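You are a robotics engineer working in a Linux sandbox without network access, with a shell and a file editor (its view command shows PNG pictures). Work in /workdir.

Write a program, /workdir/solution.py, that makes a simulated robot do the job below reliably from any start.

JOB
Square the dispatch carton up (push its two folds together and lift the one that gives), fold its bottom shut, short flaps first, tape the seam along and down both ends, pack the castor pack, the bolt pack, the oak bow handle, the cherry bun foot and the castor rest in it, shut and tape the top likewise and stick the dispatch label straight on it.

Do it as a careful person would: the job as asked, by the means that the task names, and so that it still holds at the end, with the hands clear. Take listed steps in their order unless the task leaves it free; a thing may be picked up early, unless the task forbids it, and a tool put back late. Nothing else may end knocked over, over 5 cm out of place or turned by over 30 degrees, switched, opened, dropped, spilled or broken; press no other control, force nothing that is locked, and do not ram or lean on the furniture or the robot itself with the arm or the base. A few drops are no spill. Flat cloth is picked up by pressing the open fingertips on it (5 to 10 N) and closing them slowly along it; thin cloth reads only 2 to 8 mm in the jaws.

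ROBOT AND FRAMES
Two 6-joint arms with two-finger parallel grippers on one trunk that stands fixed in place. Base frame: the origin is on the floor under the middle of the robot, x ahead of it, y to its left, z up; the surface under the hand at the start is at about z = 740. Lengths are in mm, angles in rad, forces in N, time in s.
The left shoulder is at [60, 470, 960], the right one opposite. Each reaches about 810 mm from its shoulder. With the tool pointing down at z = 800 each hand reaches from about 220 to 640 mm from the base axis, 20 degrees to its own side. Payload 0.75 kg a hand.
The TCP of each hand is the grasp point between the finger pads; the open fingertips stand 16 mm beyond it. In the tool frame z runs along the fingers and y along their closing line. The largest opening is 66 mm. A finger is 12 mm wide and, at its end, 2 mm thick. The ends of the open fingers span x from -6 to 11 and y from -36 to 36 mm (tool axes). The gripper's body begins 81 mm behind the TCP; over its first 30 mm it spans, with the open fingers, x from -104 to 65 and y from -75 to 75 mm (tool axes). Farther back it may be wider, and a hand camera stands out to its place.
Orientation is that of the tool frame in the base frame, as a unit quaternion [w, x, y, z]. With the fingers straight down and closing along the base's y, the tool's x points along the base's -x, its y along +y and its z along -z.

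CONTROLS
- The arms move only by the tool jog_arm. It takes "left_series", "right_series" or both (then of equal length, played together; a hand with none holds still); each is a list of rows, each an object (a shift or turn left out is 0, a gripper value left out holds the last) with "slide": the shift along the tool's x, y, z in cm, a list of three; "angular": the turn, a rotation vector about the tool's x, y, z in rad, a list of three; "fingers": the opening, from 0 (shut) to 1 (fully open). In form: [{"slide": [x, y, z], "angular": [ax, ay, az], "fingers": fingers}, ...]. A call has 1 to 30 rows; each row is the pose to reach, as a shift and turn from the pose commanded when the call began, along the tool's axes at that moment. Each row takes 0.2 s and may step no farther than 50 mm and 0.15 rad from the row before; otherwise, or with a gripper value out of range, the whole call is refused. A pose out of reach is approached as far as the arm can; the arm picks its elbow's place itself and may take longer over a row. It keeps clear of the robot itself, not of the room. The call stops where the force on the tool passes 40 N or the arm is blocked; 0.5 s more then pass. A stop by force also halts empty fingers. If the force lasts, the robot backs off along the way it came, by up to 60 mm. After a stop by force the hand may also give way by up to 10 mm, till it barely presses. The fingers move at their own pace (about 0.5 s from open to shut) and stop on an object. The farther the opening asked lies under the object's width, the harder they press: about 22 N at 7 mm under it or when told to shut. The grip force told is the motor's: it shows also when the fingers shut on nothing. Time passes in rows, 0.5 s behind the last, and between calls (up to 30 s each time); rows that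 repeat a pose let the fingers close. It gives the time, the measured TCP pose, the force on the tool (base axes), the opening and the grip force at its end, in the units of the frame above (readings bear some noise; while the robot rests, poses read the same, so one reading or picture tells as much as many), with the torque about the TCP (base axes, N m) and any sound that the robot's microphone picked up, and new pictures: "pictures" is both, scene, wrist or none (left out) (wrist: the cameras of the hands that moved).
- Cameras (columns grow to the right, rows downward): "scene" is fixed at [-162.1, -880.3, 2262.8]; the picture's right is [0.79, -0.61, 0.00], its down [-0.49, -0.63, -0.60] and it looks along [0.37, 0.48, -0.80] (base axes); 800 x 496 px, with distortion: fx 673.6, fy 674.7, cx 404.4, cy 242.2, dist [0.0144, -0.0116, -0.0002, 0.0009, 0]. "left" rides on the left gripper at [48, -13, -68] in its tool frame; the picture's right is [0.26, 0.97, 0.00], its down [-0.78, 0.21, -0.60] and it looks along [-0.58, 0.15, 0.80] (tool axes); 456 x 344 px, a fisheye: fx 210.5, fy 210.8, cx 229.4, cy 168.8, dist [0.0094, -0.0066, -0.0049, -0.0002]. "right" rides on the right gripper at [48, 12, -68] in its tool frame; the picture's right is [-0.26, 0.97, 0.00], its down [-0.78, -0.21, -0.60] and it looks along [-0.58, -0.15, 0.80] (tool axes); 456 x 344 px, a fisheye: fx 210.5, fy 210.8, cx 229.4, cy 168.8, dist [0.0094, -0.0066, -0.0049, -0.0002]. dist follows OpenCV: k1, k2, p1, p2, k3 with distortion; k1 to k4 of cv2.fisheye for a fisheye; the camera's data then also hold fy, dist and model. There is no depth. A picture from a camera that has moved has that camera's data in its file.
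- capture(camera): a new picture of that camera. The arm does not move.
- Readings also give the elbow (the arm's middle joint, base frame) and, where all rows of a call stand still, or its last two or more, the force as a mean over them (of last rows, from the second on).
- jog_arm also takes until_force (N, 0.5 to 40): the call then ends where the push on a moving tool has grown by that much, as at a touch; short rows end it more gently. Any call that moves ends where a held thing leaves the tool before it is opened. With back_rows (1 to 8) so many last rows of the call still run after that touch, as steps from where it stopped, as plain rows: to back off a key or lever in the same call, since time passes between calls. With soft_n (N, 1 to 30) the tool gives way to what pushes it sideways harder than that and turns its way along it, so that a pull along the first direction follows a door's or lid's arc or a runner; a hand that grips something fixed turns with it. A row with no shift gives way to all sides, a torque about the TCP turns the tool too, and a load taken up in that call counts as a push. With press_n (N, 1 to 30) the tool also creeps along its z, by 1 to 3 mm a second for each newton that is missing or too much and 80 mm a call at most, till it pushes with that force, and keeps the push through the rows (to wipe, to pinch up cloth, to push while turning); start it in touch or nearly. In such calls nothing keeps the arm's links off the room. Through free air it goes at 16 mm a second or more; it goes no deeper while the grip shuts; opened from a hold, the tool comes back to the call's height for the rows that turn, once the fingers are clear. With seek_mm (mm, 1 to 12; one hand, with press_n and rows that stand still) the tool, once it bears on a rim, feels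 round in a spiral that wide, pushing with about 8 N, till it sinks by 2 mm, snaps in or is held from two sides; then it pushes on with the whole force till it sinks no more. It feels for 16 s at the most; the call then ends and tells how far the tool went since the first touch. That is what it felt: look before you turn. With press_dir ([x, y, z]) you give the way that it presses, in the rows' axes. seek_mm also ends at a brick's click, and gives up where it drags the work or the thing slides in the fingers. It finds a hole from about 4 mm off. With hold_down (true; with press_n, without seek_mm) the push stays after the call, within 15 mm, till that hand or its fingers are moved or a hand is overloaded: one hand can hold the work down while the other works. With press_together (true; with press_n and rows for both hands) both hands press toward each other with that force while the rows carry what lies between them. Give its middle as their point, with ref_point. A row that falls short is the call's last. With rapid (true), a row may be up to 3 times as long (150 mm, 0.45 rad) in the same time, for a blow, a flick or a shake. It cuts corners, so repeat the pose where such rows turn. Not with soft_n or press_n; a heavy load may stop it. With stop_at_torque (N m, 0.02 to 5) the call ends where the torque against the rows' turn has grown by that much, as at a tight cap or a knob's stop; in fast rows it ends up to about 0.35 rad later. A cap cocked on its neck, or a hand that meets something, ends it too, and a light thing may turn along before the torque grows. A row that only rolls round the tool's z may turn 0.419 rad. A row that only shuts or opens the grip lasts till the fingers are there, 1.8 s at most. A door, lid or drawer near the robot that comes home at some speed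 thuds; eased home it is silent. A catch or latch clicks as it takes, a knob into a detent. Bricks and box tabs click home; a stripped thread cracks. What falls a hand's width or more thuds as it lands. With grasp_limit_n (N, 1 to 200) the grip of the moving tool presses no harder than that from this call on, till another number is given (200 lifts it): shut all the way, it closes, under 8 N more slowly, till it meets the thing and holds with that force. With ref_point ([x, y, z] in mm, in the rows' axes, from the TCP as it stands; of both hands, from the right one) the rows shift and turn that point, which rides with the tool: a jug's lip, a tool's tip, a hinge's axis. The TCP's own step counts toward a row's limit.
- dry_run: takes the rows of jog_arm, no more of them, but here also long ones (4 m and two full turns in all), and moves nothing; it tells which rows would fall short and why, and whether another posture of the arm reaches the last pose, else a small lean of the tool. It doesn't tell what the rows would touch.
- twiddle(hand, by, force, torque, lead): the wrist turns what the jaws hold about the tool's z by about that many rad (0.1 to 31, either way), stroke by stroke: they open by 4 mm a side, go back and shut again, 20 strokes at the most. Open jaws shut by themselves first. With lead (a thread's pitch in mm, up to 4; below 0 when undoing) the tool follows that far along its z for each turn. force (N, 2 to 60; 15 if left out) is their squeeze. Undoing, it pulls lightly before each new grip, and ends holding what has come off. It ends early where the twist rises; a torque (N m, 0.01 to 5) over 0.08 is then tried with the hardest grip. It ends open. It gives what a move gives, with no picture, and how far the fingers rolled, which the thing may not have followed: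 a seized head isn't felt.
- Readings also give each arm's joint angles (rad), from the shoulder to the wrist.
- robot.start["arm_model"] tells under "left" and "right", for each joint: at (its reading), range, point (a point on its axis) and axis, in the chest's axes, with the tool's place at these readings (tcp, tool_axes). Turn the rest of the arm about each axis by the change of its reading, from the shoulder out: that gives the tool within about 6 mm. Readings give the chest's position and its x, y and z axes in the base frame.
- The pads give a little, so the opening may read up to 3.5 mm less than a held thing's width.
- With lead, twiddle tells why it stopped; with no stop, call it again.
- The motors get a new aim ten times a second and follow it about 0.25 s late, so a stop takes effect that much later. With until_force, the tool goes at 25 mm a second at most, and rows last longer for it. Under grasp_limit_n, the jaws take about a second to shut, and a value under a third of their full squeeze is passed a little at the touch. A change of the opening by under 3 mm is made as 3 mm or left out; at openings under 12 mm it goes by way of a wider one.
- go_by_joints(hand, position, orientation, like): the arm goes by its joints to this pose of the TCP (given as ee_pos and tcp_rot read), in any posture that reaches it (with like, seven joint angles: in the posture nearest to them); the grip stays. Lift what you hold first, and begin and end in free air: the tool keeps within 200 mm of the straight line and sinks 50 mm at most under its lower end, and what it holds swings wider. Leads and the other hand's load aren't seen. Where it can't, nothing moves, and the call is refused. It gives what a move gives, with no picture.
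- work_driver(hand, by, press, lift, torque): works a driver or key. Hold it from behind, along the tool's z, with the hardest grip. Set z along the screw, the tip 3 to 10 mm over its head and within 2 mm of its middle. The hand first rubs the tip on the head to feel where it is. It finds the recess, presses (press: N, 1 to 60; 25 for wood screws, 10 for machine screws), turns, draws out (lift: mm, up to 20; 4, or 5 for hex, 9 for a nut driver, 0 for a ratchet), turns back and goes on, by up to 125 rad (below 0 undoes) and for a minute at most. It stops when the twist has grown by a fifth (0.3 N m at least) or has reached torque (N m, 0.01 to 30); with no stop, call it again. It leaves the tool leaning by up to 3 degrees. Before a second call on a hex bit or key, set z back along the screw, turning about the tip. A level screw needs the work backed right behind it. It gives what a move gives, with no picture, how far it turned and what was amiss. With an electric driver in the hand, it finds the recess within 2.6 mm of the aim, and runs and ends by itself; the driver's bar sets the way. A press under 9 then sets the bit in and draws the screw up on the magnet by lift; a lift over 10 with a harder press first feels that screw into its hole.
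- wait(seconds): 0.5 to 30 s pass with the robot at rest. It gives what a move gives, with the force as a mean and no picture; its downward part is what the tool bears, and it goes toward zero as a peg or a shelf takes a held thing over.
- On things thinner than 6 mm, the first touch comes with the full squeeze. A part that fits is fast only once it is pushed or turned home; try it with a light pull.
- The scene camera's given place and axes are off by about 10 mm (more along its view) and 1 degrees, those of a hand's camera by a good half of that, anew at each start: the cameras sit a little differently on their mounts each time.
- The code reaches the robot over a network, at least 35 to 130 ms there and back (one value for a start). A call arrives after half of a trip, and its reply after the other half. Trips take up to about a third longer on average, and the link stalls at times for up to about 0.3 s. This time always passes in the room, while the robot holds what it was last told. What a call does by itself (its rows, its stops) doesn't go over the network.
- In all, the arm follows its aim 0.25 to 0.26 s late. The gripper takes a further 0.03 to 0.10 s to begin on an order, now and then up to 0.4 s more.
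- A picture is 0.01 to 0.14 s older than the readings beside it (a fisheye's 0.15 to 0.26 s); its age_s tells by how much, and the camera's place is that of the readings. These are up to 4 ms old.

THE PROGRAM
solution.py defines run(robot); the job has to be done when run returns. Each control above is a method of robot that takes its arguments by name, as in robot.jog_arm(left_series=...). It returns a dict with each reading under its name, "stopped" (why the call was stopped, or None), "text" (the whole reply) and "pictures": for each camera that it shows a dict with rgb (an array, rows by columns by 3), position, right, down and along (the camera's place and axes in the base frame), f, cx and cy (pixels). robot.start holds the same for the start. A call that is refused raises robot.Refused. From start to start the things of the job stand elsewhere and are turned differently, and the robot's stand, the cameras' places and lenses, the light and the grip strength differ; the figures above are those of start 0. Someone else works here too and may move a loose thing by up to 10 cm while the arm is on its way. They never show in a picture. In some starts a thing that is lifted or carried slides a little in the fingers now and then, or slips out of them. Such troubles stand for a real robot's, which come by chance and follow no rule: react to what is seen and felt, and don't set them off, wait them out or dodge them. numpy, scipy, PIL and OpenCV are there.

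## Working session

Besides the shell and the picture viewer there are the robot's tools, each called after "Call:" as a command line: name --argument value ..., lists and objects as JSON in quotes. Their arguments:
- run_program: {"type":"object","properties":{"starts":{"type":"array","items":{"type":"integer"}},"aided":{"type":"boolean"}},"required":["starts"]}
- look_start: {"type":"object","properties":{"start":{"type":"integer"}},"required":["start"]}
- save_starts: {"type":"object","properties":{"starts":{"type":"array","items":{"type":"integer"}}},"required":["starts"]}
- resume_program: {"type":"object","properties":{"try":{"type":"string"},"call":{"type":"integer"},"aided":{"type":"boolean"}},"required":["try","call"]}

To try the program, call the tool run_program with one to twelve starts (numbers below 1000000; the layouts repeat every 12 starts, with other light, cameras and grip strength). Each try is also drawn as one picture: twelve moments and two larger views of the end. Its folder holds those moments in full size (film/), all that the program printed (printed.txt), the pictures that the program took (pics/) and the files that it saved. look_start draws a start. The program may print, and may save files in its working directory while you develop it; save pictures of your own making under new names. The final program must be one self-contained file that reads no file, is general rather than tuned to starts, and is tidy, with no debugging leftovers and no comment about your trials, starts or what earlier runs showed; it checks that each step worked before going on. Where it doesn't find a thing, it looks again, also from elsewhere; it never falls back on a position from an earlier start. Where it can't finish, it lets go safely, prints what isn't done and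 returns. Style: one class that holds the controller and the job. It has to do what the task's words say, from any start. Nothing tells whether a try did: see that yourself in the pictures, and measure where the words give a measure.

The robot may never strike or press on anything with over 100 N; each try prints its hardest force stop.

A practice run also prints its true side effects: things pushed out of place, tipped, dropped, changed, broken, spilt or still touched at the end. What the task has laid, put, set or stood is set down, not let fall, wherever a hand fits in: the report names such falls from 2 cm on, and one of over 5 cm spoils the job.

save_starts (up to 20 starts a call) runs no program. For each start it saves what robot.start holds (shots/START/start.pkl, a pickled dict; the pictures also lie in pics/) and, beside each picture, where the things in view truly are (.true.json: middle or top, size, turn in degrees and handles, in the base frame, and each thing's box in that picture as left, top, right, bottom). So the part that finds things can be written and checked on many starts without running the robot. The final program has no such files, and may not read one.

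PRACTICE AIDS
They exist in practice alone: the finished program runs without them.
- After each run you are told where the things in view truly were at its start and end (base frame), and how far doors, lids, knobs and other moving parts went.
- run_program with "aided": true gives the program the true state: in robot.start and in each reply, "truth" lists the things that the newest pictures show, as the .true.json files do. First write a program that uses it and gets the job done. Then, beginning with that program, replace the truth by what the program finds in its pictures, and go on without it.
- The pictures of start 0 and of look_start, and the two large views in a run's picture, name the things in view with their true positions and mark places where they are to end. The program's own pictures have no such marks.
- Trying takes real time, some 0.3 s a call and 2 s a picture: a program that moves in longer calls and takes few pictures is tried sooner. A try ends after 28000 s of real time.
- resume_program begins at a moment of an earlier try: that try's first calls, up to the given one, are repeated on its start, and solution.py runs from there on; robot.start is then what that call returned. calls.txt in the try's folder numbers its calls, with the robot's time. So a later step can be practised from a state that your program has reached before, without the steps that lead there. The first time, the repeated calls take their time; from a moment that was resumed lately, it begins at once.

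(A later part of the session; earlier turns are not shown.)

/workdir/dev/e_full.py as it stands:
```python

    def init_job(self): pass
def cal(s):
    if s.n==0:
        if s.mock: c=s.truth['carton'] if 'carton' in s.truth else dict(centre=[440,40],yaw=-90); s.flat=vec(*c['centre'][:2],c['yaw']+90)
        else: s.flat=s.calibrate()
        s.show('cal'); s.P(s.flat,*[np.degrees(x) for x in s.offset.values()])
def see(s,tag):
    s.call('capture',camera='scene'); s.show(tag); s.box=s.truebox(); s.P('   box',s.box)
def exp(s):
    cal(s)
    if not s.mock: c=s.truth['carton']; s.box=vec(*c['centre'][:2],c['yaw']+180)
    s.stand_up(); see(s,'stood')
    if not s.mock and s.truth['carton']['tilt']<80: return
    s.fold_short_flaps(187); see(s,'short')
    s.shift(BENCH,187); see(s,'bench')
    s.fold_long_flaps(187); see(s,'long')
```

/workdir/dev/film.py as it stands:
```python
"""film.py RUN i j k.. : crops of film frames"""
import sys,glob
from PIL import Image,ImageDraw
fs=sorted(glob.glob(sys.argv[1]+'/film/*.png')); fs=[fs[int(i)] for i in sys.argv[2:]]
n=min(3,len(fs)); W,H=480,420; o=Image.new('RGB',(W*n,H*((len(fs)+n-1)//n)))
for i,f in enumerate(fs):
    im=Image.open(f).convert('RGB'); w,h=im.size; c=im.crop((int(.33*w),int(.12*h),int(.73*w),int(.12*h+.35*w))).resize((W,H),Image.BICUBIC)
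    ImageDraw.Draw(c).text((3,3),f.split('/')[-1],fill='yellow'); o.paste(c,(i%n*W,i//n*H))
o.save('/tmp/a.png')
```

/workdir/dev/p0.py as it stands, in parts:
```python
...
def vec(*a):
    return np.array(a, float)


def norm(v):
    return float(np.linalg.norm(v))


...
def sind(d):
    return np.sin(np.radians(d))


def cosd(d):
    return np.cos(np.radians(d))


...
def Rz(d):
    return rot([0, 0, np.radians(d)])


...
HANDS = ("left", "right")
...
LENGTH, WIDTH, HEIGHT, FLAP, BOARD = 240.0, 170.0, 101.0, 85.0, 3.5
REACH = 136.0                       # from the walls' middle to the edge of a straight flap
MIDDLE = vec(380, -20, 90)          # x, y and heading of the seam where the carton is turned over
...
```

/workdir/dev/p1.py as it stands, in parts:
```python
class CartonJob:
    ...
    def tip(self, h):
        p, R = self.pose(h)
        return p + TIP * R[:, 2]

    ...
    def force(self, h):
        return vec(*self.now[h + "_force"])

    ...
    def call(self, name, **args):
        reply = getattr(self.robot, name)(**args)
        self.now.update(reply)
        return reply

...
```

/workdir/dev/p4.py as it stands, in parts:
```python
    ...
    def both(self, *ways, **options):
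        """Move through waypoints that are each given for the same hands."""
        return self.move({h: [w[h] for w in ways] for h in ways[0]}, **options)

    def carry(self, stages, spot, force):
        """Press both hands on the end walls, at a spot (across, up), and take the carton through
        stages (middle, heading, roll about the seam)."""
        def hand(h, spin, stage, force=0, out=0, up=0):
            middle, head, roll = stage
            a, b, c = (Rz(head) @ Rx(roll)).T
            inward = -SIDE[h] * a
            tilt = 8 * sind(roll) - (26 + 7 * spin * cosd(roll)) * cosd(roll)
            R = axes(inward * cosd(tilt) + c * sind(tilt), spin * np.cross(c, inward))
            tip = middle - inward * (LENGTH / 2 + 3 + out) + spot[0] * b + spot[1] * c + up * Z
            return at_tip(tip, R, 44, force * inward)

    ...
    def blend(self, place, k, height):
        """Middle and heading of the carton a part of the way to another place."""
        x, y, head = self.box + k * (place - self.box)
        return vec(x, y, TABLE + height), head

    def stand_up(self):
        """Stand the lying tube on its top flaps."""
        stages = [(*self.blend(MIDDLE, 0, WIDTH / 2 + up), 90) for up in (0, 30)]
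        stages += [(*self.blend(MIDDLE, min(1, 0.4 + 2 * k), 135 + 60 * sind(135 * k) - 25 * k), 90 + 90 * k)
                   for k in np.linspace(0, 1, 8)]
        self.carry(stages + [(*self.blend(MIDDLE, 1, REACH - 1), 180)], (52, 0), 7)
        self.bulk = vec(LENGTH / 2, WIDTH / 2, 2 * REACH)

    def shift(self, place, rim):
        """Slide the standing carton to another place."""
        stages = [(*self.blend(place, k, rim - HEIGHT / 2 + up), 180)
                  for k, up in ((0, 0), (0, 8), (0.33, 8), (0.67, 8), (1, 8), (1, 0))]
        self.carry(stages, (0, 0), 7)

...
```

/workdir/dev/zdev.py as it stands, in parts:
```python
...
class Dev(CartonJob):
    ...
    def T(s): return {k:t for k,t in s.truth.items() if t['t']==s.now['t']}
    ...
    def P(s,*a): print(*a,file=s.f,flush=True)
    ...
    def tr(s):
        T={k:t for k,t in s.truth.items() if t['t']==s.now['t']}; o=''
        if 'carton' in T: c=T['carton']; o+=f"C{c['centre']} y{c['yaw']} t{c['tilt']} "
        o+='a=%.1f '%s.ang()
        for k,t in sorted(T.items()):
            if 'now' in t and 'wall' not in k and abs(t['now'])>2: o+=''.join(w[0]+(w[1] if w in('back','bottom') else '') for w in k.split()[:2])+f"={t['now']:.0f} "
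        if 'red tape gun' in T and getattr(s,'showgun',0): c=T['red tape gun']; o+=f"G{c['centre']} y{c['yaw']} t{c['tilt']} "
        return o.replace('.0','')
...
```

```bash
cd /workdir; cat dev/p2.py; cat dev/zdev.py; cat dev/mock.py; cat dev/mk.sh
```

```text
    def seat(self, view, mount=None):
        """The camera in its tool's frame."""
        cam = dict(view, p=view["seat"][0], R=view["seat"][1])
        return nudged(cam, self.mount[view["hand"]] if mount is None else mount)

    def camera(self, view, offset=None, mount=None):
        """The camera in the base frame."""
        h = view["hand"]
        p, R = forward(h, view["q"] + (self.offset[h] if offset is None else offset))[:2]
        cam = self.seat(view, mount)
        return dict(cam, p=p + R @ cam["p"], R=R @ cam["R"])

    def clear_part(self, view):
        """The part of a picture that is inside the lens circle and not behind the fingers."""
        v, u = np.indices(view["rgb"].shape[:2])
        lit = np.hypot(u - view["cx"], v - view["cy"]) < 1.04 * view["f"]
        return (lit & ~fill(self.seat(view), finger_solids(view["opening"]), 3)).astype(float)

    # ------------------------------------------------------------ calibration

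    def find_fingers(self, views):
        """Camera place in the tool, from the open fingers, which stay dark in all pictures."""
        image = -gaussian_filter(np.max([v["rgb"][..., 0] for v in views], 0).astype(float), 0.6)
        cam, (P, T, N), mask = self.seat(views[0], np.zeros(6)), finger_edges(), np.ones_like(image)
        shifts = grid(*[np.arange(-16, 16.1, 2)] * 3)
        best = shifts[contrast(cam, image, mask, P[::3] - shifts[:, None], T[::3], N[::3], 3).argmax()]
        return resect(nudged(cam, np.r_[best, 0, 0, 0]), image, mask, (P, T, N), (6, 4, 2),
                      vec(5, 5, 5, 10, 10, 10))

    def find_flat(self, view):
        """Rough x, y and turn of the flat carton anywhere on the table."""
        cam, image, mask = self.camera(view), tan_image(view["rgb"]), self.clear_part(view)
        image = gaussian_filter(np.clip(image, 0, 110), 3)
        spots = grid(np.arange(250, 650, 12), np.arange(-200, 280, 12), [TABLE])
        best = []
        for turn in range(-48, 49, 6):
            P, T, N = placed([a[::3] for a in flat_edges()], 0, Rz(turn))
            score = contrast(cam, image, mask, P + spots[:, None], T, N, 6)
            best.append((score.max(), *spots[score.argmax()][:2], turn))
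        return vec(*max(best)[1:])

    def sight_flat(self, view, flat):
        """The camera's pose as the flat carton shows it, in the carton's frame."""
        cam, image, mask = self.camera(view), tan_image(view["rgb"]), self.clear_part(view)
        C = Rz(flat[2])
        cam.update(p=C.T @ (cam["p"] - vec(*flat[:2], TABLE)), R=C.T @ cam["R"])
        P, T, N = (a[::2] for a in flat_edges())
        turns = grid(*[np.arange(-175, 176, 35)] * 3)
        turned = np.einsum("kji,nj->kni", Rotation.from_rotvec(turns / 1000).as_matrix(), P - cam["p"])
        score = contrast(cam, gaussian_filter(np.clip(image, 0, 110), 2), mask, turned + cam["p"], T, N, 5)
        return max((resect(nudged(cam, np.r_[0, 0, 0, turns[k]]), image, mask, flat_edges(),
                           (12, 8, 4, 3), vec(15, 15, 15, 50, 50, 50)) for k in np.argsort(-score)[:3]),
                   key=lambda sight: sight[2])

    def adjust(self, fingers, sights, flat):
        """Joint zeros, camera mounts and the carton's place that suit all sightings best."""
        def whiten(information, spread):
            covariance = np.linalg.inv(information + 1e-6 * np.eye(6)) + np.diag(spread ** 2)
            return np.linalg.inv(np.linalg.cholesky(covariance))

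        def gap(cam, seen, p=0, C=np.eye(3)):
            return np.r_[C.T @ (cam["p"] - p) - seen["p"], rotvec(C.T @ cam["R"] @ seen["R"].T) * 1000]

        tips = {h: whiten(fingers[h][1], vec(0.7, 0.7, 0.7, 4, 4, 4)) for h in HANDS}
        weights = [whiten(sight[1], vec(2, 2, 2, 5, 5, 5)) for sight in sights]
        spread = np.tile(np.r_[np.radians([1.5, 1.2, 1.2, 3, 3, 3]) * 1000, 5, 5, 5, 10, 10, 10], 2)

        def errors(x):
            own = dict(zip(HANDS, x[:24].reshape(2, 2, 6)))
            out = [x[:24] / spread, (x[24:] - flat) / 500]
            out += [tips[h] @ gap(self.seat(fingers[h][0], own[h][1]), fingers[h][0]) for h in HANDS]
            for (seen, _, _), weight in zip(sights, weights):
                zeros, mount = own[seen["hand"]]
                out.append(weight @ gap(self.camera(seen, zeros / 1000, mount), seen,
                                        vec(*x[24:26], TABLE), Rz(x[26])))
            return np.concatenate(out)

        start = np.concatenate([np.r_[self.offset[h] * 1000, self.mount[h]] for h in HANDS] + [flat])
        fit = least_squares(errors, start, loss="soft_l1", f_scale=2, max_nfev=8, diff_step=None)
        for h, (zeros, mount) in zip(HANDS, fit.x[:24].reshape(2, 2, 6)):
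            self.offset[h], self.mount[h] = zeros / 1000, mount
        return fit.x[24:], np.abs(fit.fun[39:]).reshape(-1, 6).max(1)

    def calibrate_from(self, views):
        fingers = {h: self.find_fingers([v for v in views if v["hand"] == h]) for h in HANDS}
        flat, _ = self.adjust(fingers, [], np.zeros(3))
        flat, sights, misfit = self.find_flat(views[0]), [], [np.inf]
        for view in views:
            sight = self.sight_flat(view, flat)
            if sight[2] > 0.6:
                sights.append(sight)
                flat, misfit = self.adjust(fingers, sights, flat)
        if any(sum(s[0]["hand"] == h for s in sights) < 3 for h in HANDS) or np.median(misfit) > 3:
            return None
        return flat

    def calibrate(self):
        """Look at the flat carton from several sides: that gives its place and the arms' errors."""
        for h in HANDS:
            try:
                self.jump(h, self.pose(h)[0] + 30 * Z, DOWN)
            except self.robot.Refused:
                pass
        target = vec(440, -40, TABLE)
        for higher in (0, 40, -20):
            views = []
            for eye, head in (((320, 170, 1130), 0), ((300, 170, 1010), -70), ((430, 290, 960), 10),
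                              ((460, 280, 1000), 85), ((290, 240, 1150), 105)):
                self.swing({h: [self.view_pose(h, target, vec(*eye) * vec(1, SIDE[h], 1) + higher * Z,
                                               head * SIDE[h])] for h in HANDS}, hold=1)
                views += [self.look(h) for h in HANDS]
                if len(views) == 2:
                    flat = self.find_flat(views[0])
                    target = vec(*flat[:2], TABLE) - 85 * Rz(flat[2]) @ Y
            flat = self.calibrate_from(views)
            if flat is not None:
                return flat
        raise Trouble("the flat carton was not found")


import pickle, os, sys, traceback, time
np.set_printoptions(precision=1, suppress=True, linewidth=200)
class Dev(CartonJob):
    mock=property(lambda s:type(s.robot).__name__=='Mock')
    def T(s): return {k:t for k,t in s.truth.items() if t['t']==s.now['t']}
    def ang(s):
        T=s.T(); return next((T[k]['now'] if k!='back wall' else 180-T[k]['now'] for k in('left wall','right wall','back wall') if k in T),-1)
    def __init__(s,robot):
        s.n=0; s.f=open('log.txt','w'); s.rec=[]; s.quiet=False; s.vn=0; s.robot=robot; s.now=dict(robot.start); s.truth={}
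        if s.now['t']>0:
            sn=[pickle.load(open(f,'rb')) for f in open('/workdir/dev/resume.txt').read().split()[-6:][::-1]]
            d=lambda x:abs(x[0]['t']-s.now['t'])+sum(norm(vec(*x[0][h+'_ee_pos'])-s.now[h+'_ee_pos']) for h in HANDS)
            sn=min(sn,key=d); s.__dict__.update(sn[1]); s.P('resumed',s.n,round(d(sn),1))
        else: super().__init__(robot)
        s.upd(robot.start)
    def upd(s,r):
        for t in r.get('truth') or []: s.truth[t['name'].replace('dispatch ','').replace('carton ','')]=dict(t,t=s.now['t'])
    def truebox(s):
        if s.mock: return s.box
        T=s.T(); c=vec(*T['carton']['centre'][:2]); a=Rz(T['carton']['yaw'])@X; hd=s.box[2]+wrap(heading(a)-s.box[2],180); n=(Rz(hd)@Y)[:2]
        w=[vec(*T[k]['centre'][:2]) for k in('left wall','right wall','back wall') if k in T]
        n=n*np.sign((w[0]-c)@n); m=c+83.25*n
        if 'back wall' in T: m=(c+T['back wall']['centre'][:2])/2
        return vec(*(m+s.gauge),hd)
    gauge=vec(0,0)
    def snap(s):
        if s.mock: return
        d={k:v for k,v in s.__dict__.items() if k not in('robot','f','rec','now') and not callable(v)}
        os.makedirs('snaps',exist_ok=True); pickle.dump(({k:v for k,v in s.now.items() if k!='pictures'},d),open('snaps/%d.pkl'%s.n,'wb'))
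    def P(s,*a): print(*a,file=s.f,flush=True)
    def call(s,name,**a):
        r=super().call(name,**a); s.n+=1; s.upd(r); s.rec.append({k:v for k,v in r.items() if k!='pictures'})
        extra=[l for l in r['text'].split('\n') if l and not l.startswith(('left_','right_','t:','chest')) and 'joints allow' not in l and 'stops so far' not in l]
        if extra and name!='capture': s.P('  >>',s.n,' | '.join(extra)[:150])
        return r
    def as_view(s,h,pic):
        v=super().as_view(h,pic); v['truth']={k:t for k,t in s.truth.items() if t['t']==s.now['t']}; v['n']=s.n
        os.makedirs('views',exist_ok=True); pickle.dump((v,s.offset,s.mount),open('views/%03d_%s.pkl'%(s.n,h[0]),'wb'))
        return v
    def tr(s):
        T={k:t for k,t in s.truth.items() if t['t']==s.now['t']}; o=''
        if 'carton' in T: c=T['carton']; o+=f"C{c['centre']} y{c['yaw']} t{c['tilt']} "
        o+='a=%.1f '%s.ang()
        for k,t in sorted(T.items()):
            if 'now' in t and 'wall' not in k and abs(t['now'])>2: o+=''.join(w[0]+(w[1] if w in('back','bottom') else '') for w in k.split()[:2])+f"={t['now']:.0f} "
        if 'red tape gun' in T and getattr(s,'showgun',0): c=T['red tape gun']; o+=f"G{c['centre']} y{c['yaw']} t{c['tilt']} "
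        return o.replace('.0','')
    def show(s,tag='',hs=()):
        o=f'[{s.n}] {tag} t={s.now["t"]:.1f} '+s.tr()
        for h in hs:
            h={'l':'left','r':'right'}[h[0]]
            p,R=s.pose(h); c,C=s.goal[h][:2]
            o+=f'\n    {h[0]} p={p} e={p-c} re={np.degrees(rotvec(R@C.T))} F={s.force(h)} g={s.width(h)}'
        s.P(o); s.snap()
    def play(s,*a,**k):
        ok=super().play(*a,**k)
        if s.mock: s.P('  mock',s.n,*[f'{h[0]}:{np.degrees(s.plan[h]).round().astype(int).tolist()} m{np.degrees(joint_margin(s.plan[h])):.0f}' for h in a[0]])
        if ok: s.rec[-1]['cmd']=dict(s.sent)
        return ok
def run(robot):
    s=Dev(robot); t=time.time()
    try: exp(s)
    except Exception: s.P('Traceback',*[f'{f.name}:{f.lineno}' for f in traceback.extract_tb(sys.exc_info()[2])],repr(sys.exc_info()[1]))
    s.P('real %.0f s, sim %.0f s'%(time.time()-t,s.now['t'])); pickle.dump(s.rec,open('rec.pkl','wb'))
"""mock.py START | mock.py RUNDIR CALL : kinematics only"""
import sys,os,pickle,json,glob,numpy as np
sys.path.insert(0,'/workdir'); import solution as S
from scipy.spatial.transform import Rotation as Rot
class Refused(Exception): pass
class Mock:
    mock=True; Refused=Refused
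    def __init__(s,a):
        k=a[0] if len(a)==1 else str(int(a[0].rstrip('/').split('start')[-1].split('_')[0])%12)
        s.start=pickle.load(open(f'/workdir/shots/{k}/start.pkl','rb')); s.pics=s.start['pictures']
        s.start['truth']=list({t['name']:t for f in glob.glob(f'/workdir/shots/{k}/pics/*.true.json') for t in json.load(open(f))['things']}.values())
        s.cmd={}; s.seat={}
        for h in S.HANDS:
            p,R=s.pose(h); c=s.pics[h]; s.seat[h]=(R.T@(c['position']-p),R.T@np.array([c['right'],c['down'],c['along']]).T)
        if len(a)>1: f=f'{a[0]}/snaps/{a[1]}.pkl'; open('/workdir/dev/resume.txt','a').write(f+'\n'); sn=pickle.load(open(f,'rb')); s.start={**sn[0],'pictures':{}}
        s.now=dict(s.start); s.cmd={h:s.pose(h) for h in S.HANDS}
        if len(a)>1: s.cmd=dict(sn[1]['sent'])
    def pose(s,h):
        w,x,y,z=s.start[h+'_tcp_rot']; return np.array(s.start[h+'_ee_pos']),Rot.from_quat([x,y,z,w]).as_matrix()
    def put(s,h,p,R,q=None):
        q=S.CartonJob.nearest(h,p,R,np.delete(np.array(s.now[h+'_joint angles']),2) if q is None else q,False)
        x,y,z,w=Rot.from_matrix(R).as_quat(); s.now.update({h+'_ee_pos':list(p),h+'_tcp_rot':[w,x,y,z],h+'_joint angles':list(np.insert(q,2,0))})
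    def out(s,dt,**k): s.now['t']+=dt; return {**s.now,'stopped':None,'text':'','pictures':{},**k}
    def jog_arm(s,**a):
        for h in S.HANDS:
            rows=a.get(h+'_series')
            if not rows: continue
            assert len(rows)<=30; n=len(rows); p0,R0=last=s.cmd[h]
            for r in rows:
                p,R=p0+R0@np.array(r['slide'])*10,R0@S.rot(r['angular'])
                assert S.norm(p-last[0])<=50 and S.norm(S.rotvec(R@last[1].T))<=.15; last=p,R; s.put(h,p,R); s.now[h+'_grip_width']=r['fingers']*66
            s.cmd[h]=last
        return s.out(.2*n+.6)
    def go_by_joints(s,hand,position,orientation,like):
        w,x,y,z=orientation; s.cmd[hand]=np.array(position),Rot.from_quat([x,y,z,w]).as_matrix(); s.put(hand,*s.cmd[hand],np.delete(np.array(like),2)); return s.out(2)
    def wait(s,seconds): return s.out(seconds)
    def capture(s,camera):
        c=dict(s.pics[camera])
        if camera in s.cmd:
            p,R=s.cmd[camera]; c['position']=p+R@s.seat[camera][0]; c['right'],c['down'],c['along']=(R@s.seat[camera][1]).T
        return {'stopped':None,'text':'','pictures':{camera:c}}
a=[os.path.abspath(sys.argv[1]),sys.argv[2]] if len(sys.argv)>2 else sys.argv[1:]
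m=Mock(a); os.makedirs('/tmp/mock',exist_ok=True); os.chdir('/tmp/mock'); S.run(m)
t=open('log.txt').read(); print(t[t.index('Traceback'):] if 'Traceback' in t else t.split('\n')[-2])
#!/bin/bash
cd /workdir/dev; cat p?.py ${1:-e.py} zdev.py > ../solution.py; python3 -m py_compile ../solution.py && echo ok
```

View /workdir/start0/pics/000_scene.png

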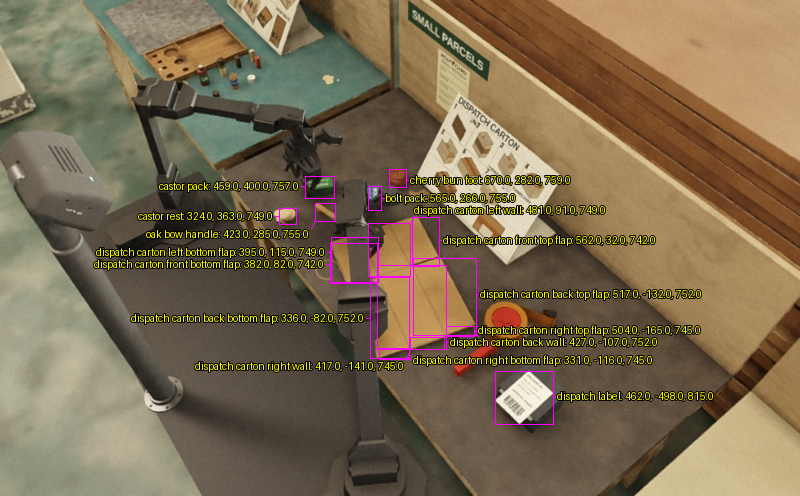

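```bash
cd /workdir; python3 - <<'E'
p='dev/p4.py'; s=open(p).read()
s=s.replace("def carry(self, stages, spot, force):","def carry(self, stages, spot, tilt, force=7):")
s=s.replace("            tilt = 8 * sind(roll) - (26 + 7 * spin * cosd(roll)) * cosd(roll)\n","")
s=s.replace("""        stages = [(*self.blend(MIDDLE, 0, WIDTH / 2 + up), 90) for up in (0, 30)]
        stages += [(*self.blend(MIDDLE, min(1, 0.4 + 2 * k), 135 + 60 * sind(135 * k) - 25 * k), 90 + 90 * k)
                   for k in np.linspace(0, 1, 8)]
        self.carry(stages + [(*self.blend(MIDDLE, 1, REACH - 1), 180)], (52, 0), 7)
""","""        stages = [(*self.blend(MIDDLE, k, WIDTH / 2 + up), 90) for k, up in ((0, 0), (0, 30), (0.7, 100))]
        stages += [(*self.blend(MIDDLE, 1, 185), roll) for roll in range(105, 181, 15)]
        stages += [(*self.blend(MIDDLE, 1, REACH + up), 180) for up in (15, -1)]
        self.carry(stages, (52, 0), 8)
""")
s=s.replace("self.carry(stages, (0, 0), 7)","self.carry(stages, (0, 0), 24)")
open(p,'w').write(s)
E
cp dev/e_full.py dev/e.py; dev/mk.sh; python3 dev/mock.py runs/033_start6 33; cat /tmp/mock/log.txt | grep -v '^    ' | cut -c1-150
```

```text
ok
real 1 s, sim 136 s
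resumed 33 0.0
  mock 34 l:[20, 37, 106, -66, -72, -56] m33 r:[8, 36, 107, -78, -82, -54] m24
  mock 35 l:[22, 45, 102, -63, -74, -61] m25 r:[10, 44, 105, -76, -82, -60] m23
  mock 36 l:[25, 46, 100, -61, -72, -61] m24 r:[12, 44, 104, -73, -80, -60] m25
[36] squeeze t=78.5 C[484, -58, 742] y-91 t0 a=93.7 
  mock 37 l:[22, 37, 108, -76, -71, 35] m33 r:[17, 35, 111, -80, -74, 34] m31
[37] turned t=84.5 C[484, -58, 742] y-91 t0 a=93.7 
  mock 38 l:[22, 39, 107, -76, -71, 33] m31 r:[17, 38, 110, -80, -74, 31] m31
[38] down t=85.5 C[484, -58, 742] y-91 t0 a=93.7 
  mock 39 l:[18, 32, 111, -80, -73, 37] m32 r:[13, 31, 113, -85, -76, 36] m29
[40] stood t=87.3 C[484, -58, 742] y-91 t0 a=93.7 
   box [380. -20.  90.]
  mock 41 l:[29, 6, 108, -129, -53, 92] m46 r:[24, 3, 112, -129, -56, 87] m46
  mock 42 l:[44, 21, 91, -145, -47, 114] m30 r:[40, 17, 98, -143, -47, 108] m32
[42] 90 t=94.5 C[484, -58, 742] y-91 t0 a=93.7 
  mock 43 l:[45, 25, 89, -156, -49, 122] m19 r:[42, 21, 97, -154, -48, 116] m21
[44] 130 t=103.9 C[484, -58, 742] y-91 t0 a=93.7 
  mock 45 l:[34, 5, 92, -148, -65, 114] m27 r:[29, 2, 97, -147, -67, 109] m28
[46] short t=106.7 C[484, -58, 742] y-91 t0 a=93.7 
   box [380. -20.  90.]
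  mock 48 l:[23, 16, 120, -92, -57, 49] m48 r:[16, 14, 123, 85, 62, 47] m55
  mock 49 l:[25, 24, 120, -85, -56, 39] m46 r:[19, 23, 123, 91, 60, 38] m47
  mock 50 l:[28, 26, 118, -83, -54, 40] m45 r:[22, 24, 122, 93, 58, 38] m46
[50] squeeze t=116.5 C[484, -58, 742] y-91 t0 a=93.7 
  mock 51 l:[75, 22, 122, 45, -37, -27] m48 r:[15, 52, 62, 56, 103, 55] m18
[51] turned t=119.1 C[484, -58, 742] y-91 t0 a=93.7 
  mock 52 l:[75, 23, 122, 44, -37, -25] m47 r:[15, 53, 62, 56, 102, 55] m17
[52] down t=119.9 C[484, -58, 742] y-91 t0 a=93.7 
  mock 53 l:[77, 14, 128, 52, -36, -33] m50 r:[12, 53, 54, 56, 109, 60] m17
[54] bench t=121.5 C[484, -58, 742] y-91 t0 a=93.7 
   box [370. -95. 133.]
  mock 56 l:[59, 22, 68, -8, 56, 15] m48 r:[26, -9, 106, 28, 70, -68] m56
  mock 57 l:[59, 22, 76, -9, 47, 16] m48 r:[26, -7, 114, 30, 62, -73] m64
[57] ready t=130.1 C[484, -58, 742] y-91 t0 a=93.7 
  mock 58 r:[30, 11, 105, 33, 52, -76] m59 l:[66, 28, 78, -17, 42, 28] m42
  mock 59 l:[66, 29, 79, -17, 40, 29] m41
[59] long t=134.5 C[484, -58, 742] y-91 t0 a=93.7 
  mock 60 r:[26, -8, 112, 29, 64, -72] m62
[61] long t=135.9 C[484, -58, 742] y-91 t0 a=93.7 
   box [370. -95. 133.]
real 1 s, sim 136 s
```

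Call:
resume_program --try "033_start6" --call 33 --aided true

```text
start 6: the program ran to its end; ended at 139 s after 28 calls; force stops 0; side effects: spares carton left bottom is still touched; spares carton back bottom is still touched; picture: runs/038_start6/film.png
truly, at the start (base frame, mm): dispatch carton middle [490.0, 40.0, 742.0], turned -90.0 degrees; castor pack middle [709.0, 243.0, 757.0], turned -111.0 degrees; dispatch carton inside top [445.0, 40.0, 828.0], turned -90.0 degrees; bolt pack middle [554.0, 308.0, 755.0], turned 55.0 degrees; oak bow handle middle [440.0, 267.0, 755.0], turned -149.0 degrees; cherry bun foot middle [407.0, 397.0, 759.0], turned -148.0 degrees; castor rest middle [327.0, 278.0, 749.0], turned -41.0 degrees; dispatch label middle [575.0, -490.0, 815.0], turned -90.0 degrees; dispatch carton back bottom flap middle [396.0, -130.0, 752.0], turned to 0.0 degrees (shut 90.0, open 0.0); dispatch carton front bottom flap middle [396.0, 40.0, 742.0], turned to 0.0 degrees (shut 90.0, open 0.0); dispatch carton left bottom flap middle [400.0, 75.0, 749.0], turned to 0.0 degrees (shut 90.0, open 0.0); dispatch carton back wall middle [490.0, -130.0, 752.0], turned to 178.0 degrees (shut 90.0, open 0.0); dispatch carton left wall middle [490.0, 75.0, 749.0], turned to 2.0 degrees (shut 90.0, open 0.0); dispatch carton left top flap middle [580.0, 75.0, 749.0], turned to 0.0 degrees (shut 90.0, open 0.0); dispatch carton back top flap middle [584.0, -130.0, 752.0], turned to 0.0 degrees (shut 90.0, open 0.0); dispatch carton front top flap middle [584.0, 40.0, 742.0], turned to 0.0 degrees (shut 90.0, open 0.0)
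truly, at the end (base frame, mm): dispatch carton middle [469.0, -149.0, 881.0], turned -12.0 degrees; castor pack middle [709.0, 243.0, 757.0], turned -111.0 degrees; dispatch carton inside top [486.0, -64.0, 924.0], turned -12.0 degrees; bolt pack middle [554.0, 308.0, 755.0], turned 55.0 degrees; oak bow handle middle [440.0, 267.0, 755.0], turned -149.0 degrees; cherry bun foot middle [407.0, 397.0, 759.0], turned -148.0 degrees; castor rest middle [327.0, 278.0, 749.0], turned -41.0 degrees; dispatch carton back bottom flap middle [499.0, 20.0, 973.0], turned to 3.5 degrees (shut 90.0, open 0.0); dispatch carton front bottom flap middle [466.0, -146.0, 975.0], turned to 1.5 degrees (shut 90.0, open 0.0); dispatch carton left bottom flap middle [405.0, -45.0, 938.0], turned to 69.4 degrees (shut 90.0, open 0.0); dispatch carton back wall middle [504.0, 21.0, 879.0], turned to 88.9 degrees (shut 90.0, open 0.0); dispatch carton left wall middle [368.0, -38.0, 875.0], turned to 91.1 degrees (shut 90.0, open 0.0); dispatch carton right bottom flap middle [567.0, -82.0, 954.0], turned to 56.9 degrees (shut 90.0, open 0.0); dispatch carton back top flap middle [510.0, 30.0, 787.0], turned to -15.4 degrees (shut 90.0, open 0.0); dispatch carton left top flap middle [371.0, -40.0, 785.0], turned to -0.0 degrees (shut 90.0, open 0.0); dispatch carton right wall middle [605.0, -90.0, 885.0], turned to 91.1 degrees (shut 90.0, open 0.0)
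truly, parts that move: dispatch carton back bottom flap turns from 90 (shut) to 0 (open) degrees: 0 at the start, 0 to 4.5 on the way, 3.5 at the end; dispatch carton front bottom flap turns from 90 (shut) to 0 (open) degrees: 0 at the start, 0 to 1.6 on the way, 1.5 at the end; dispatch carton left bottom flap turns from 90 (shut) to 0 (open) degrees: 0 at the start, 0 to 96 on the way, 69.4 at the end; dispatch carton back wall turns from 90 (shut) to 0 (open) degrees: 178 at the start, 86.3 to 178 on the way, 88.9 at the end; dispatch carton left wall turns from 90 (shut) to 0 (open) degrees: 2 at the start, 2 to 93.7 on the way, 91.1 at the end; dispatch carton left top flap turns from 90 (shut) to 0 (open) degrees: 0 at the start, 0 to 0 on the way, -0 at the end; dispatch carton back top flap turns from 90 (shut) to 0 (open) degrees: 0 at the start, -15.4 to 0 on the way, -15.4 at the end; dispatch carton front top flap turns from 90 (shut) to 0 (open) degrees: 0 at the start, -0.2 to 1.1 on the way, 0.6 at the end
```

```bash
cd /workdir; cat runs/038_start6/log.txt
```

```text
resumed 33 0.6
[36] squeeze t=79.0 C[485, -63, 742] y-91 t0 a=89.9 
    l p=[484.6  80.  878.5] e=[ 0.4 -0.9  1.5] re=[0.1 0.2 0.3] F=[-1.  10.6  1.6] g=43.9
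    r p=[ 481.3 -196.1  877.4] e=[2.  0.7 0.4] re=[ 0.2 -0.3 -0.5] F=[ -3.9 -10.2   3.8] g=43.9
[37] turned t=85.0 C[305, -21, 893] y-90 t88 a=88.8 
    l p=[432.  118.5 893.7] e=[ 0.  -0.3  0.5] re=[ 0.2 -0.1 -0.2] F=[-1.8  7.4  0.5] g=43.9
    r p=[ 431.6 -158.8  892.1] e=[-0.4  0.  -1.1] re=[-0.1 -0.1 -0. ] F=[-2.3 -7.5  0.4] g=43.9
[38] down t=86.2 C[307, -21, 879] y-90 t89 a=88.4 
    l p=[433.  118.2 876.7] e=[ 1.  -0.6 -0.5] re=[ 0.2 -0.5 -0.2] F=[-1.4  9.5  1.2] g=43.9
    r p=[ 433.4 -159.1  877.5] e=[ 1.4 -0.2  0.3] re=[ 0.2 -0.  -0.4] F=[-2.  -9.2  1.3] g=43.9
[40] stood t=88.0 C[308, -20, 876] y-90 t90 a=87.9 
   box [394.5 -23.   90. ]
[42] 90 t=95.9 C[307, -23, 876] y-90 t90 a=87.9 lbo=86 rbo=86 
    l p=[405.3  52.5 945.4] e=[10.8  4.8  7.3] re=[-0.5 -0.9  1.2] F=[-1.   5.   3.8] g=19.7
    r p=[404.9 -97.9 945.9] e=[10.4 -4.2  7.8] re=[ 0.8 -1.  -1.1] F=[-1.6 -6.6  6.1] g=20.1
[44] 130 t=106.0 C[319, -23, 876] y-90 t90 a=87.9 babo=3 lbo=96 rbo=97 
    l p=[416.3  54.  937.2] e=[21.8 -0.6 34.1] re=[-3.5 -3.6  1.7] F=[ 2.1  4.6 18.4] g=19.7
    r p=[ 416.9 -100.6  937.2] e=[22.4 -0.1 34.2] re=[ 3.3 -4.2 -2.2] F=[-2.6 -7.1 19.6] g=19.7
[46] short t=108.8 C[303, -24, 876] y-90 t90 a=88 lbo=56 rbo=57 
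   box [390.  -26.5  90. ]
[50] squeeze t=118.9 C[302, -26, 876] y-89 t90 a=87.6 lbo=56 rbo=57 
    l p=[393.  113.7 883. ] e=[ 3.   2.6 -0. ] re=[0.1 0.1 0.6] F=[-0.9  9.9  0.1] g=43.9
    r p=[ 393.9 -167.4  881.5] e=[ 3.9 -3.3 -1.5] re=[-0.3  0.1 -0.8] F=[ -2.5 -10.5   1.2] g=43.9
[51] turned t=121.6 C[390, -88, 876] y-47 t90 a=87.3 lbo=56 rbo=57 
    l p=[277.8   6.9 889.7] e=[ 1.7  1.3 -1.3] re=[ 0.1 -0.1  0. ] F=[-4.8  8.2  1.4] g=43.9
    r p=[ 467.5 -198.2  892. ] e=[ 3.7 -2.6  0.9] re=[-0.1  0.1 -0.8] F=[ 1.3 -6.9  0.9] g=43.9
[52] down t=122.4 C[391, -88, 876] y-47 t90 a=87.3 lbo=56 rbo=57 
    l p=[278.6   6.9 882. ] e=[ 2.4  1.3 -1. ] re=[-0.1  0.3  0.5] F=[-5.8  6.2  1.2] g=43.9
    r p=[ 467.9 -198.2  884.5] e=[ 4.  -2.5  1.5] re=[-0.1 -0.5 -0.6] F=[ 2.9 -7.   0.5] g=43.9
[54] bench t=124.2 C[391, -89, 876] y-47 t90 a=87.3 lbo=56 rbo=57 
   box [451.9 -32.2 133. ]
[57] ready t=133.1 C[391, -89, 876] y-47 t90 a=87.3 lbo=56 rbo=57 
    l p=[ 460.1   49.5 1005. ] e=[ 1.   0.9 -0.2] re=[ 0.1 -0.1  0.5] F=[0.3 0.8 1.7] g=66.0
    r p=[ 424.2 -171.4 1006. ] e=[ 2.3 -1.   0.1] re=[-0.3 -0.1  0. ] F=[0.6 0.1 0.5] g=0.0
[59] long t=137.6 C[484, -128, 876] y-10 t90 a=90.1 babo=4 lbo=70 rbo=57 
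    l p=[450.9  33.  961.7] e=[37.  26.6 21.6] re=[-1.6 -1.6  5. ] F=[ 4.4 11.7 26.1] g=66.0
    r p=[ 490.3 -136.1  940. ] e=[ 10.6 -19.5  -0.8] re=[-0.9  0.  -1.4] F=[ -4.9 -11.8   9.3] g=0.0
[61] long t=139.0 C[470, -149, 881] y-12 t91 a=91.1 babo=4 bat=-15 lbo=69 rbo=57 
   box [487. -64. 168.]
real 80 s, sim 139 s
```

View /workdir/runs/038_start6/film.png

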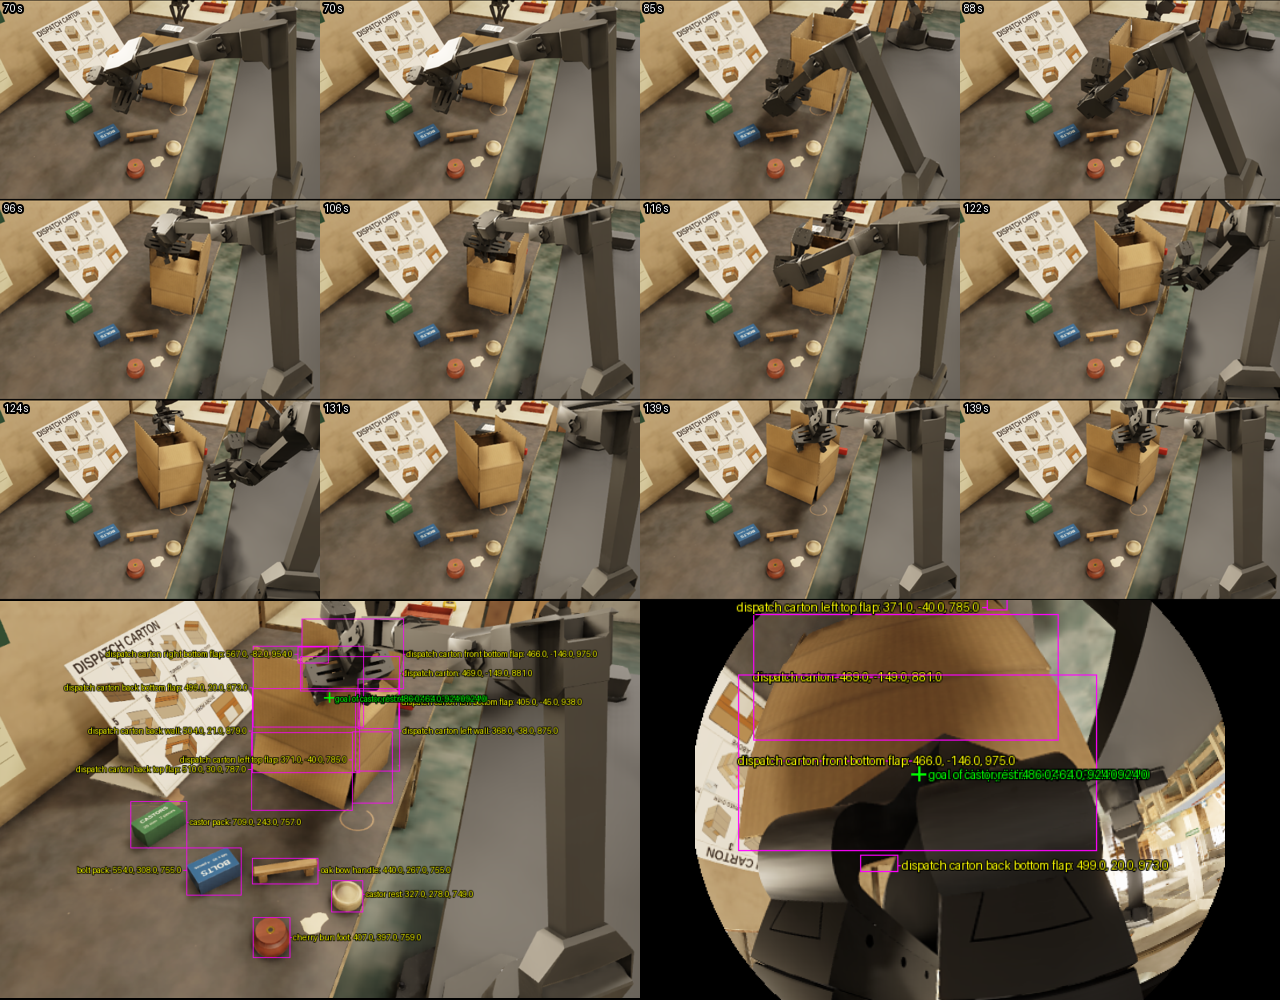

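```bash
cd /workdir; ls runs/038_start6/film runs/038_start6/snaps; python3 dev/film.py runs/038_start6 5 6 7 8 && echo done
```

```text
runs/038_start6/film:
00_70s.png
01_70s.png
02_85s.png
03_88s.png
04_96s.png
05_106s.png
06_116s.png
07_122s.png
08_124s.png
09_131s.png
10_139s.png
11_139s.png

runs/038_start6/snaps:
36.pkl
37.pkl
38.pkl
40.pkl
42.pkl
44.pkl
46.pkl
50.pkl
51.pkl
52.pkl
54.pkl
57.pkl
59.pkl
61.pkl
done
```

View /tmp/a.png

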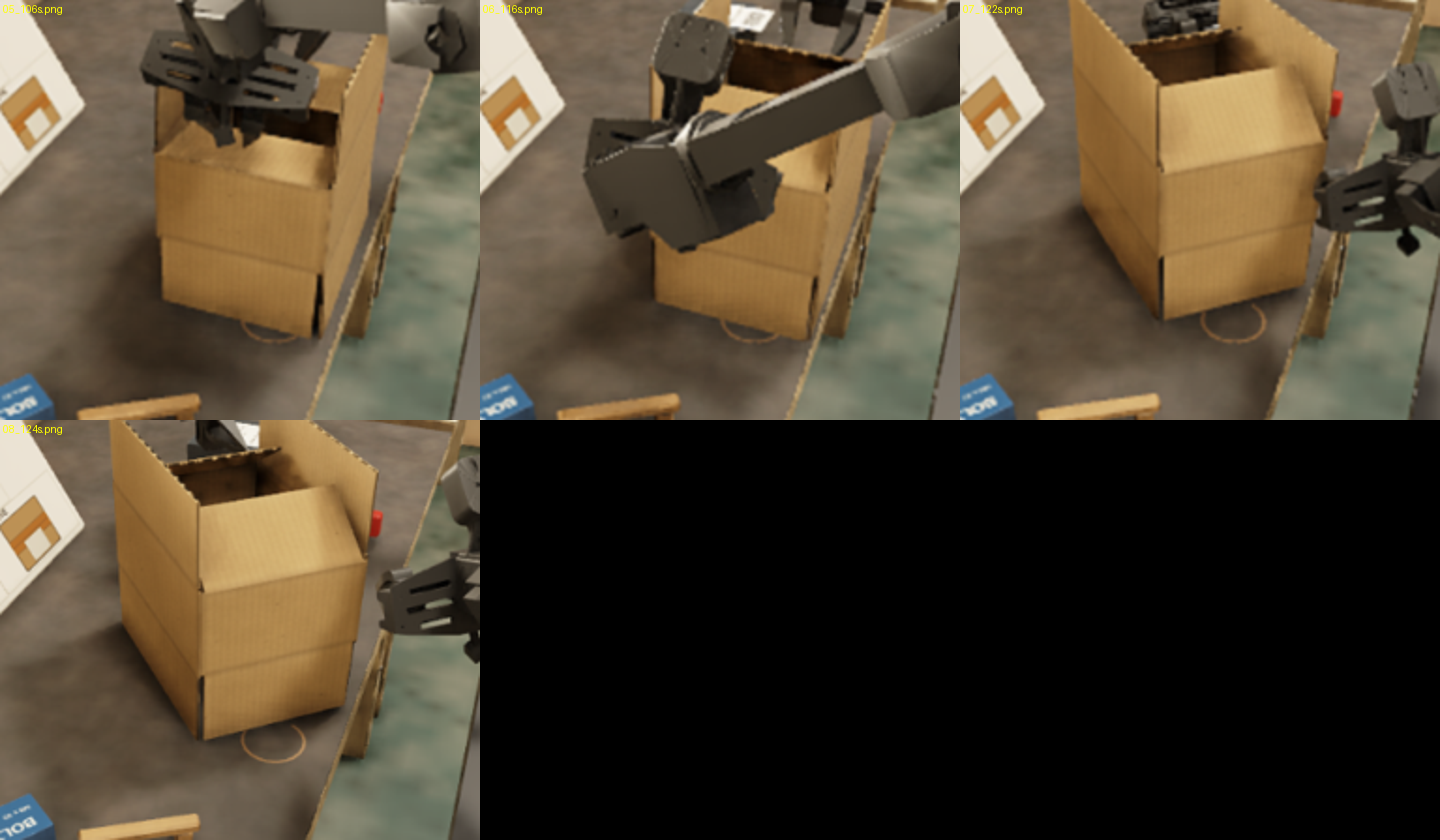

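```bash
cd /workdir; cat > dev/e.py <<'E'

    def init_job(self): pass
def exp(s):
    G={h:s.goal[h] for h in HANDS}; m0=(G['left'][0]+G['right'][0])/2
    def hands(dx,dy,up,turn):
        C=Rz(turn); return {h:(m0+vec(dx,dy,up)+C@(G[h][0]-m0),C@G[h][1],44,C@G[h][3]) for h in HANDS}
    def sh(t):
        s.call('capture',camera='scene'); T=s.T(); m=(s.tip('left')+s.tip('right'))/2
        s.P(t,s.tr(),'hands',m,'gap %.1f'%norm(s.tip('left')-s.tip('right')),s.force('left')+s.force('right'))
    sh('0')
    for a in ((0,0,8,0),(-10,0,8,0),(-25,0,8,0),(-40,0,8,0),(0,0,8,0),(0,0,30,0),(-40,0,30,0),(0,0,30,0),(-7,-23,30,14),(-14,-46,30,28),(-21,-69,30,43)):
        s.both(hands(*a),step=20); sh(a)
E
dev/mk.sh; python3 dev/mock.py runs/038_start6 50
```

```text
ok
real 0 s, sim 130 s
```

Call:
resume_program --try "038_start6" --call 50 --aided true

```text
start 6: the program ran to its end; ended at 132 s after 23 calls; force stops 0; side effects: spares carton right is still touched; spares carton left is still touched; picture: runs/039_start6/film.png
truly, at the start (base frame, mm): dispatch carton middle [490.0, 40.0, 742.0], turned -90.0 degrees; castor pack middle [709.0, 243.0, 757.0], turned -111.0 degrees; dispatch carton inside top [445.0, 40.0, 828.0], turned -90.0 degrees; bolt pack middle [554.0, 308.0, 755.0], turned 55.0 degrees; oak bow handle middle [440.0, 267.0, 755.0], turned -149.0 degrees; cherry bun foot middle [407.0, 397.0, 759.0], turned -148.0 degrees; castor rest middle [327.0, 278.0, 749.0], turned -41.0 degrees; dispatch label middle [575.0, -490.0, 815.0], turned -90.0 degrees; dispatch carton back bottom flap middle [396.0, -130.0, 752.0], turned to 0.0 degrees (shut 90.0, open 0.0); dispatch carton front bottom flap middle [396.0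, 40.0, 742.0], turned to 0.0 degrees (shut 90.0, open 0.0); dispatch carton left bottom flap middle [400.0, 75.0, 749.0], turned to 0.0 degrees (shut 90.0, open 0.0); dispatch carton back wall middle [490.0, -130.0, 752.0], turned to 178.0 degrees (shut 90.0, open 0.0); dispatch carton left wall middle [490.0, 75.0, 749.0], turned to 2.0 degrees (shut 90.0, open 0.0); dispatch carton left top flap middle [580.0, 75.0, 749.0], turned to 0.0 degrees (shut 90.0, open 0.0); dispatch carton back top flap middle [584.0, -130.0, 752.0], turned to 0.0 degrees (shut 90.0, open 0.0); dispatch carton front top flap middle [584.0, 40.0, 742.0], turned to 0.0 degrees (shut 90.0, open 0.0)
truly, at the end (base frame, mm): dispatch carton middle [383.0, -94.0, 876.0], turned -47.0 degrees; castor pack middle [709.0, 243.0, 757.0], turned -111.0 degrees; dispatch carton inside top [446.0, -34.0, 921.0], turned -47.0 degrees; bolt pack middle [554.0, 308.0, 755.0], turned 55.0 degrees; oak bow handle middle [440.0, 267.0, 755.0], turned -149.0 degrees; cherry bun foot middle [407.0, 397.0, 759.0], turned -148.0 degrees; castor rest middle [327.0, 278.0, 749.0], turned -41.0 degrees; dispatch label middle [575.0, -490.0, 815.0], turned -90.0 degrees; dispatch carton left wall middle [365.0, 51.0, 876.0], turned to 87.2 degrees (shut 90.0, open 0.0); dispatch carton right wall middle [532.0, -126.0, 876.0], turned to 87.2 degrees (shut 90.0, open 0.0); dispatch carton left bottom flap middle [388.0, 24.0, 947.0], turned to 56.4 degrees (shut 90.0, open 0.0); dispatch carton right bottom flap middle [508.0, -99.0, 947.0], turned to 56.9 degrees (shut 90.0, open 0.0); dispatch carton front bottom flap middle [382.0, -94.0, 970.0], turned to -0.2 degrees (shut 90.0, open 0.0); dispatch carton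 left top flap middle [365.0, 51.0, 787.0], turned to -0.0 degrees (shut 90.0, open 0.0); dispatch carton right top flap middle [532.0, -126.0, 787.0], turned to 0.2 degrees (shut 90.0, open 0.0); dispatch carton front top flap middle [383.0, -93.0, 783.0], turned to 1.1 degrees (shut 90.0, open 0.0)
truly, parts that move: dispatch carton back bottom flap turns from 90 (shut) to 0 (open) degrees: 0 at the start, -0.1 to 3.3 on the way, -0.1 at the end; dispatch carton front bottom flap turns from 90 (shut) to 0 (open) degrees: 0 at the start, -0.2 to 0.6 on the way, -0.2 at the end; dispatch carton left bottom flap turns from 90 (shut) to 0 (open) degrees: 0 at the start, 0 to 96 on the way, 56.4 at the end; dispatch carton back wall turns from 90 (shut) to 0 (open) degrees: 178 at the start, 86.3 to 178 on the way, 92.8 at the end; dispatch carton left wall turns from 90 (shut) to 0 (open) degrees: 2 at the start, 2 to 93.7 on the way, 87.2 at the end; dispatch carton left top flap turns from 90 (shut) to 0 (open) degrees: 0 at the start, 0 to 0 on the way, -0 at the end; dispatch carton back top flap turns from 90 (shut) to 0 (open) degrees: 0 at the start, 0 to 0 on the way, 0 at the end; dispatch carton front top flap turns from 90 (shut) to 0 (open) degrees: 0 at the start, 0 to 1.2 on the way, 1.1 at the end
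```

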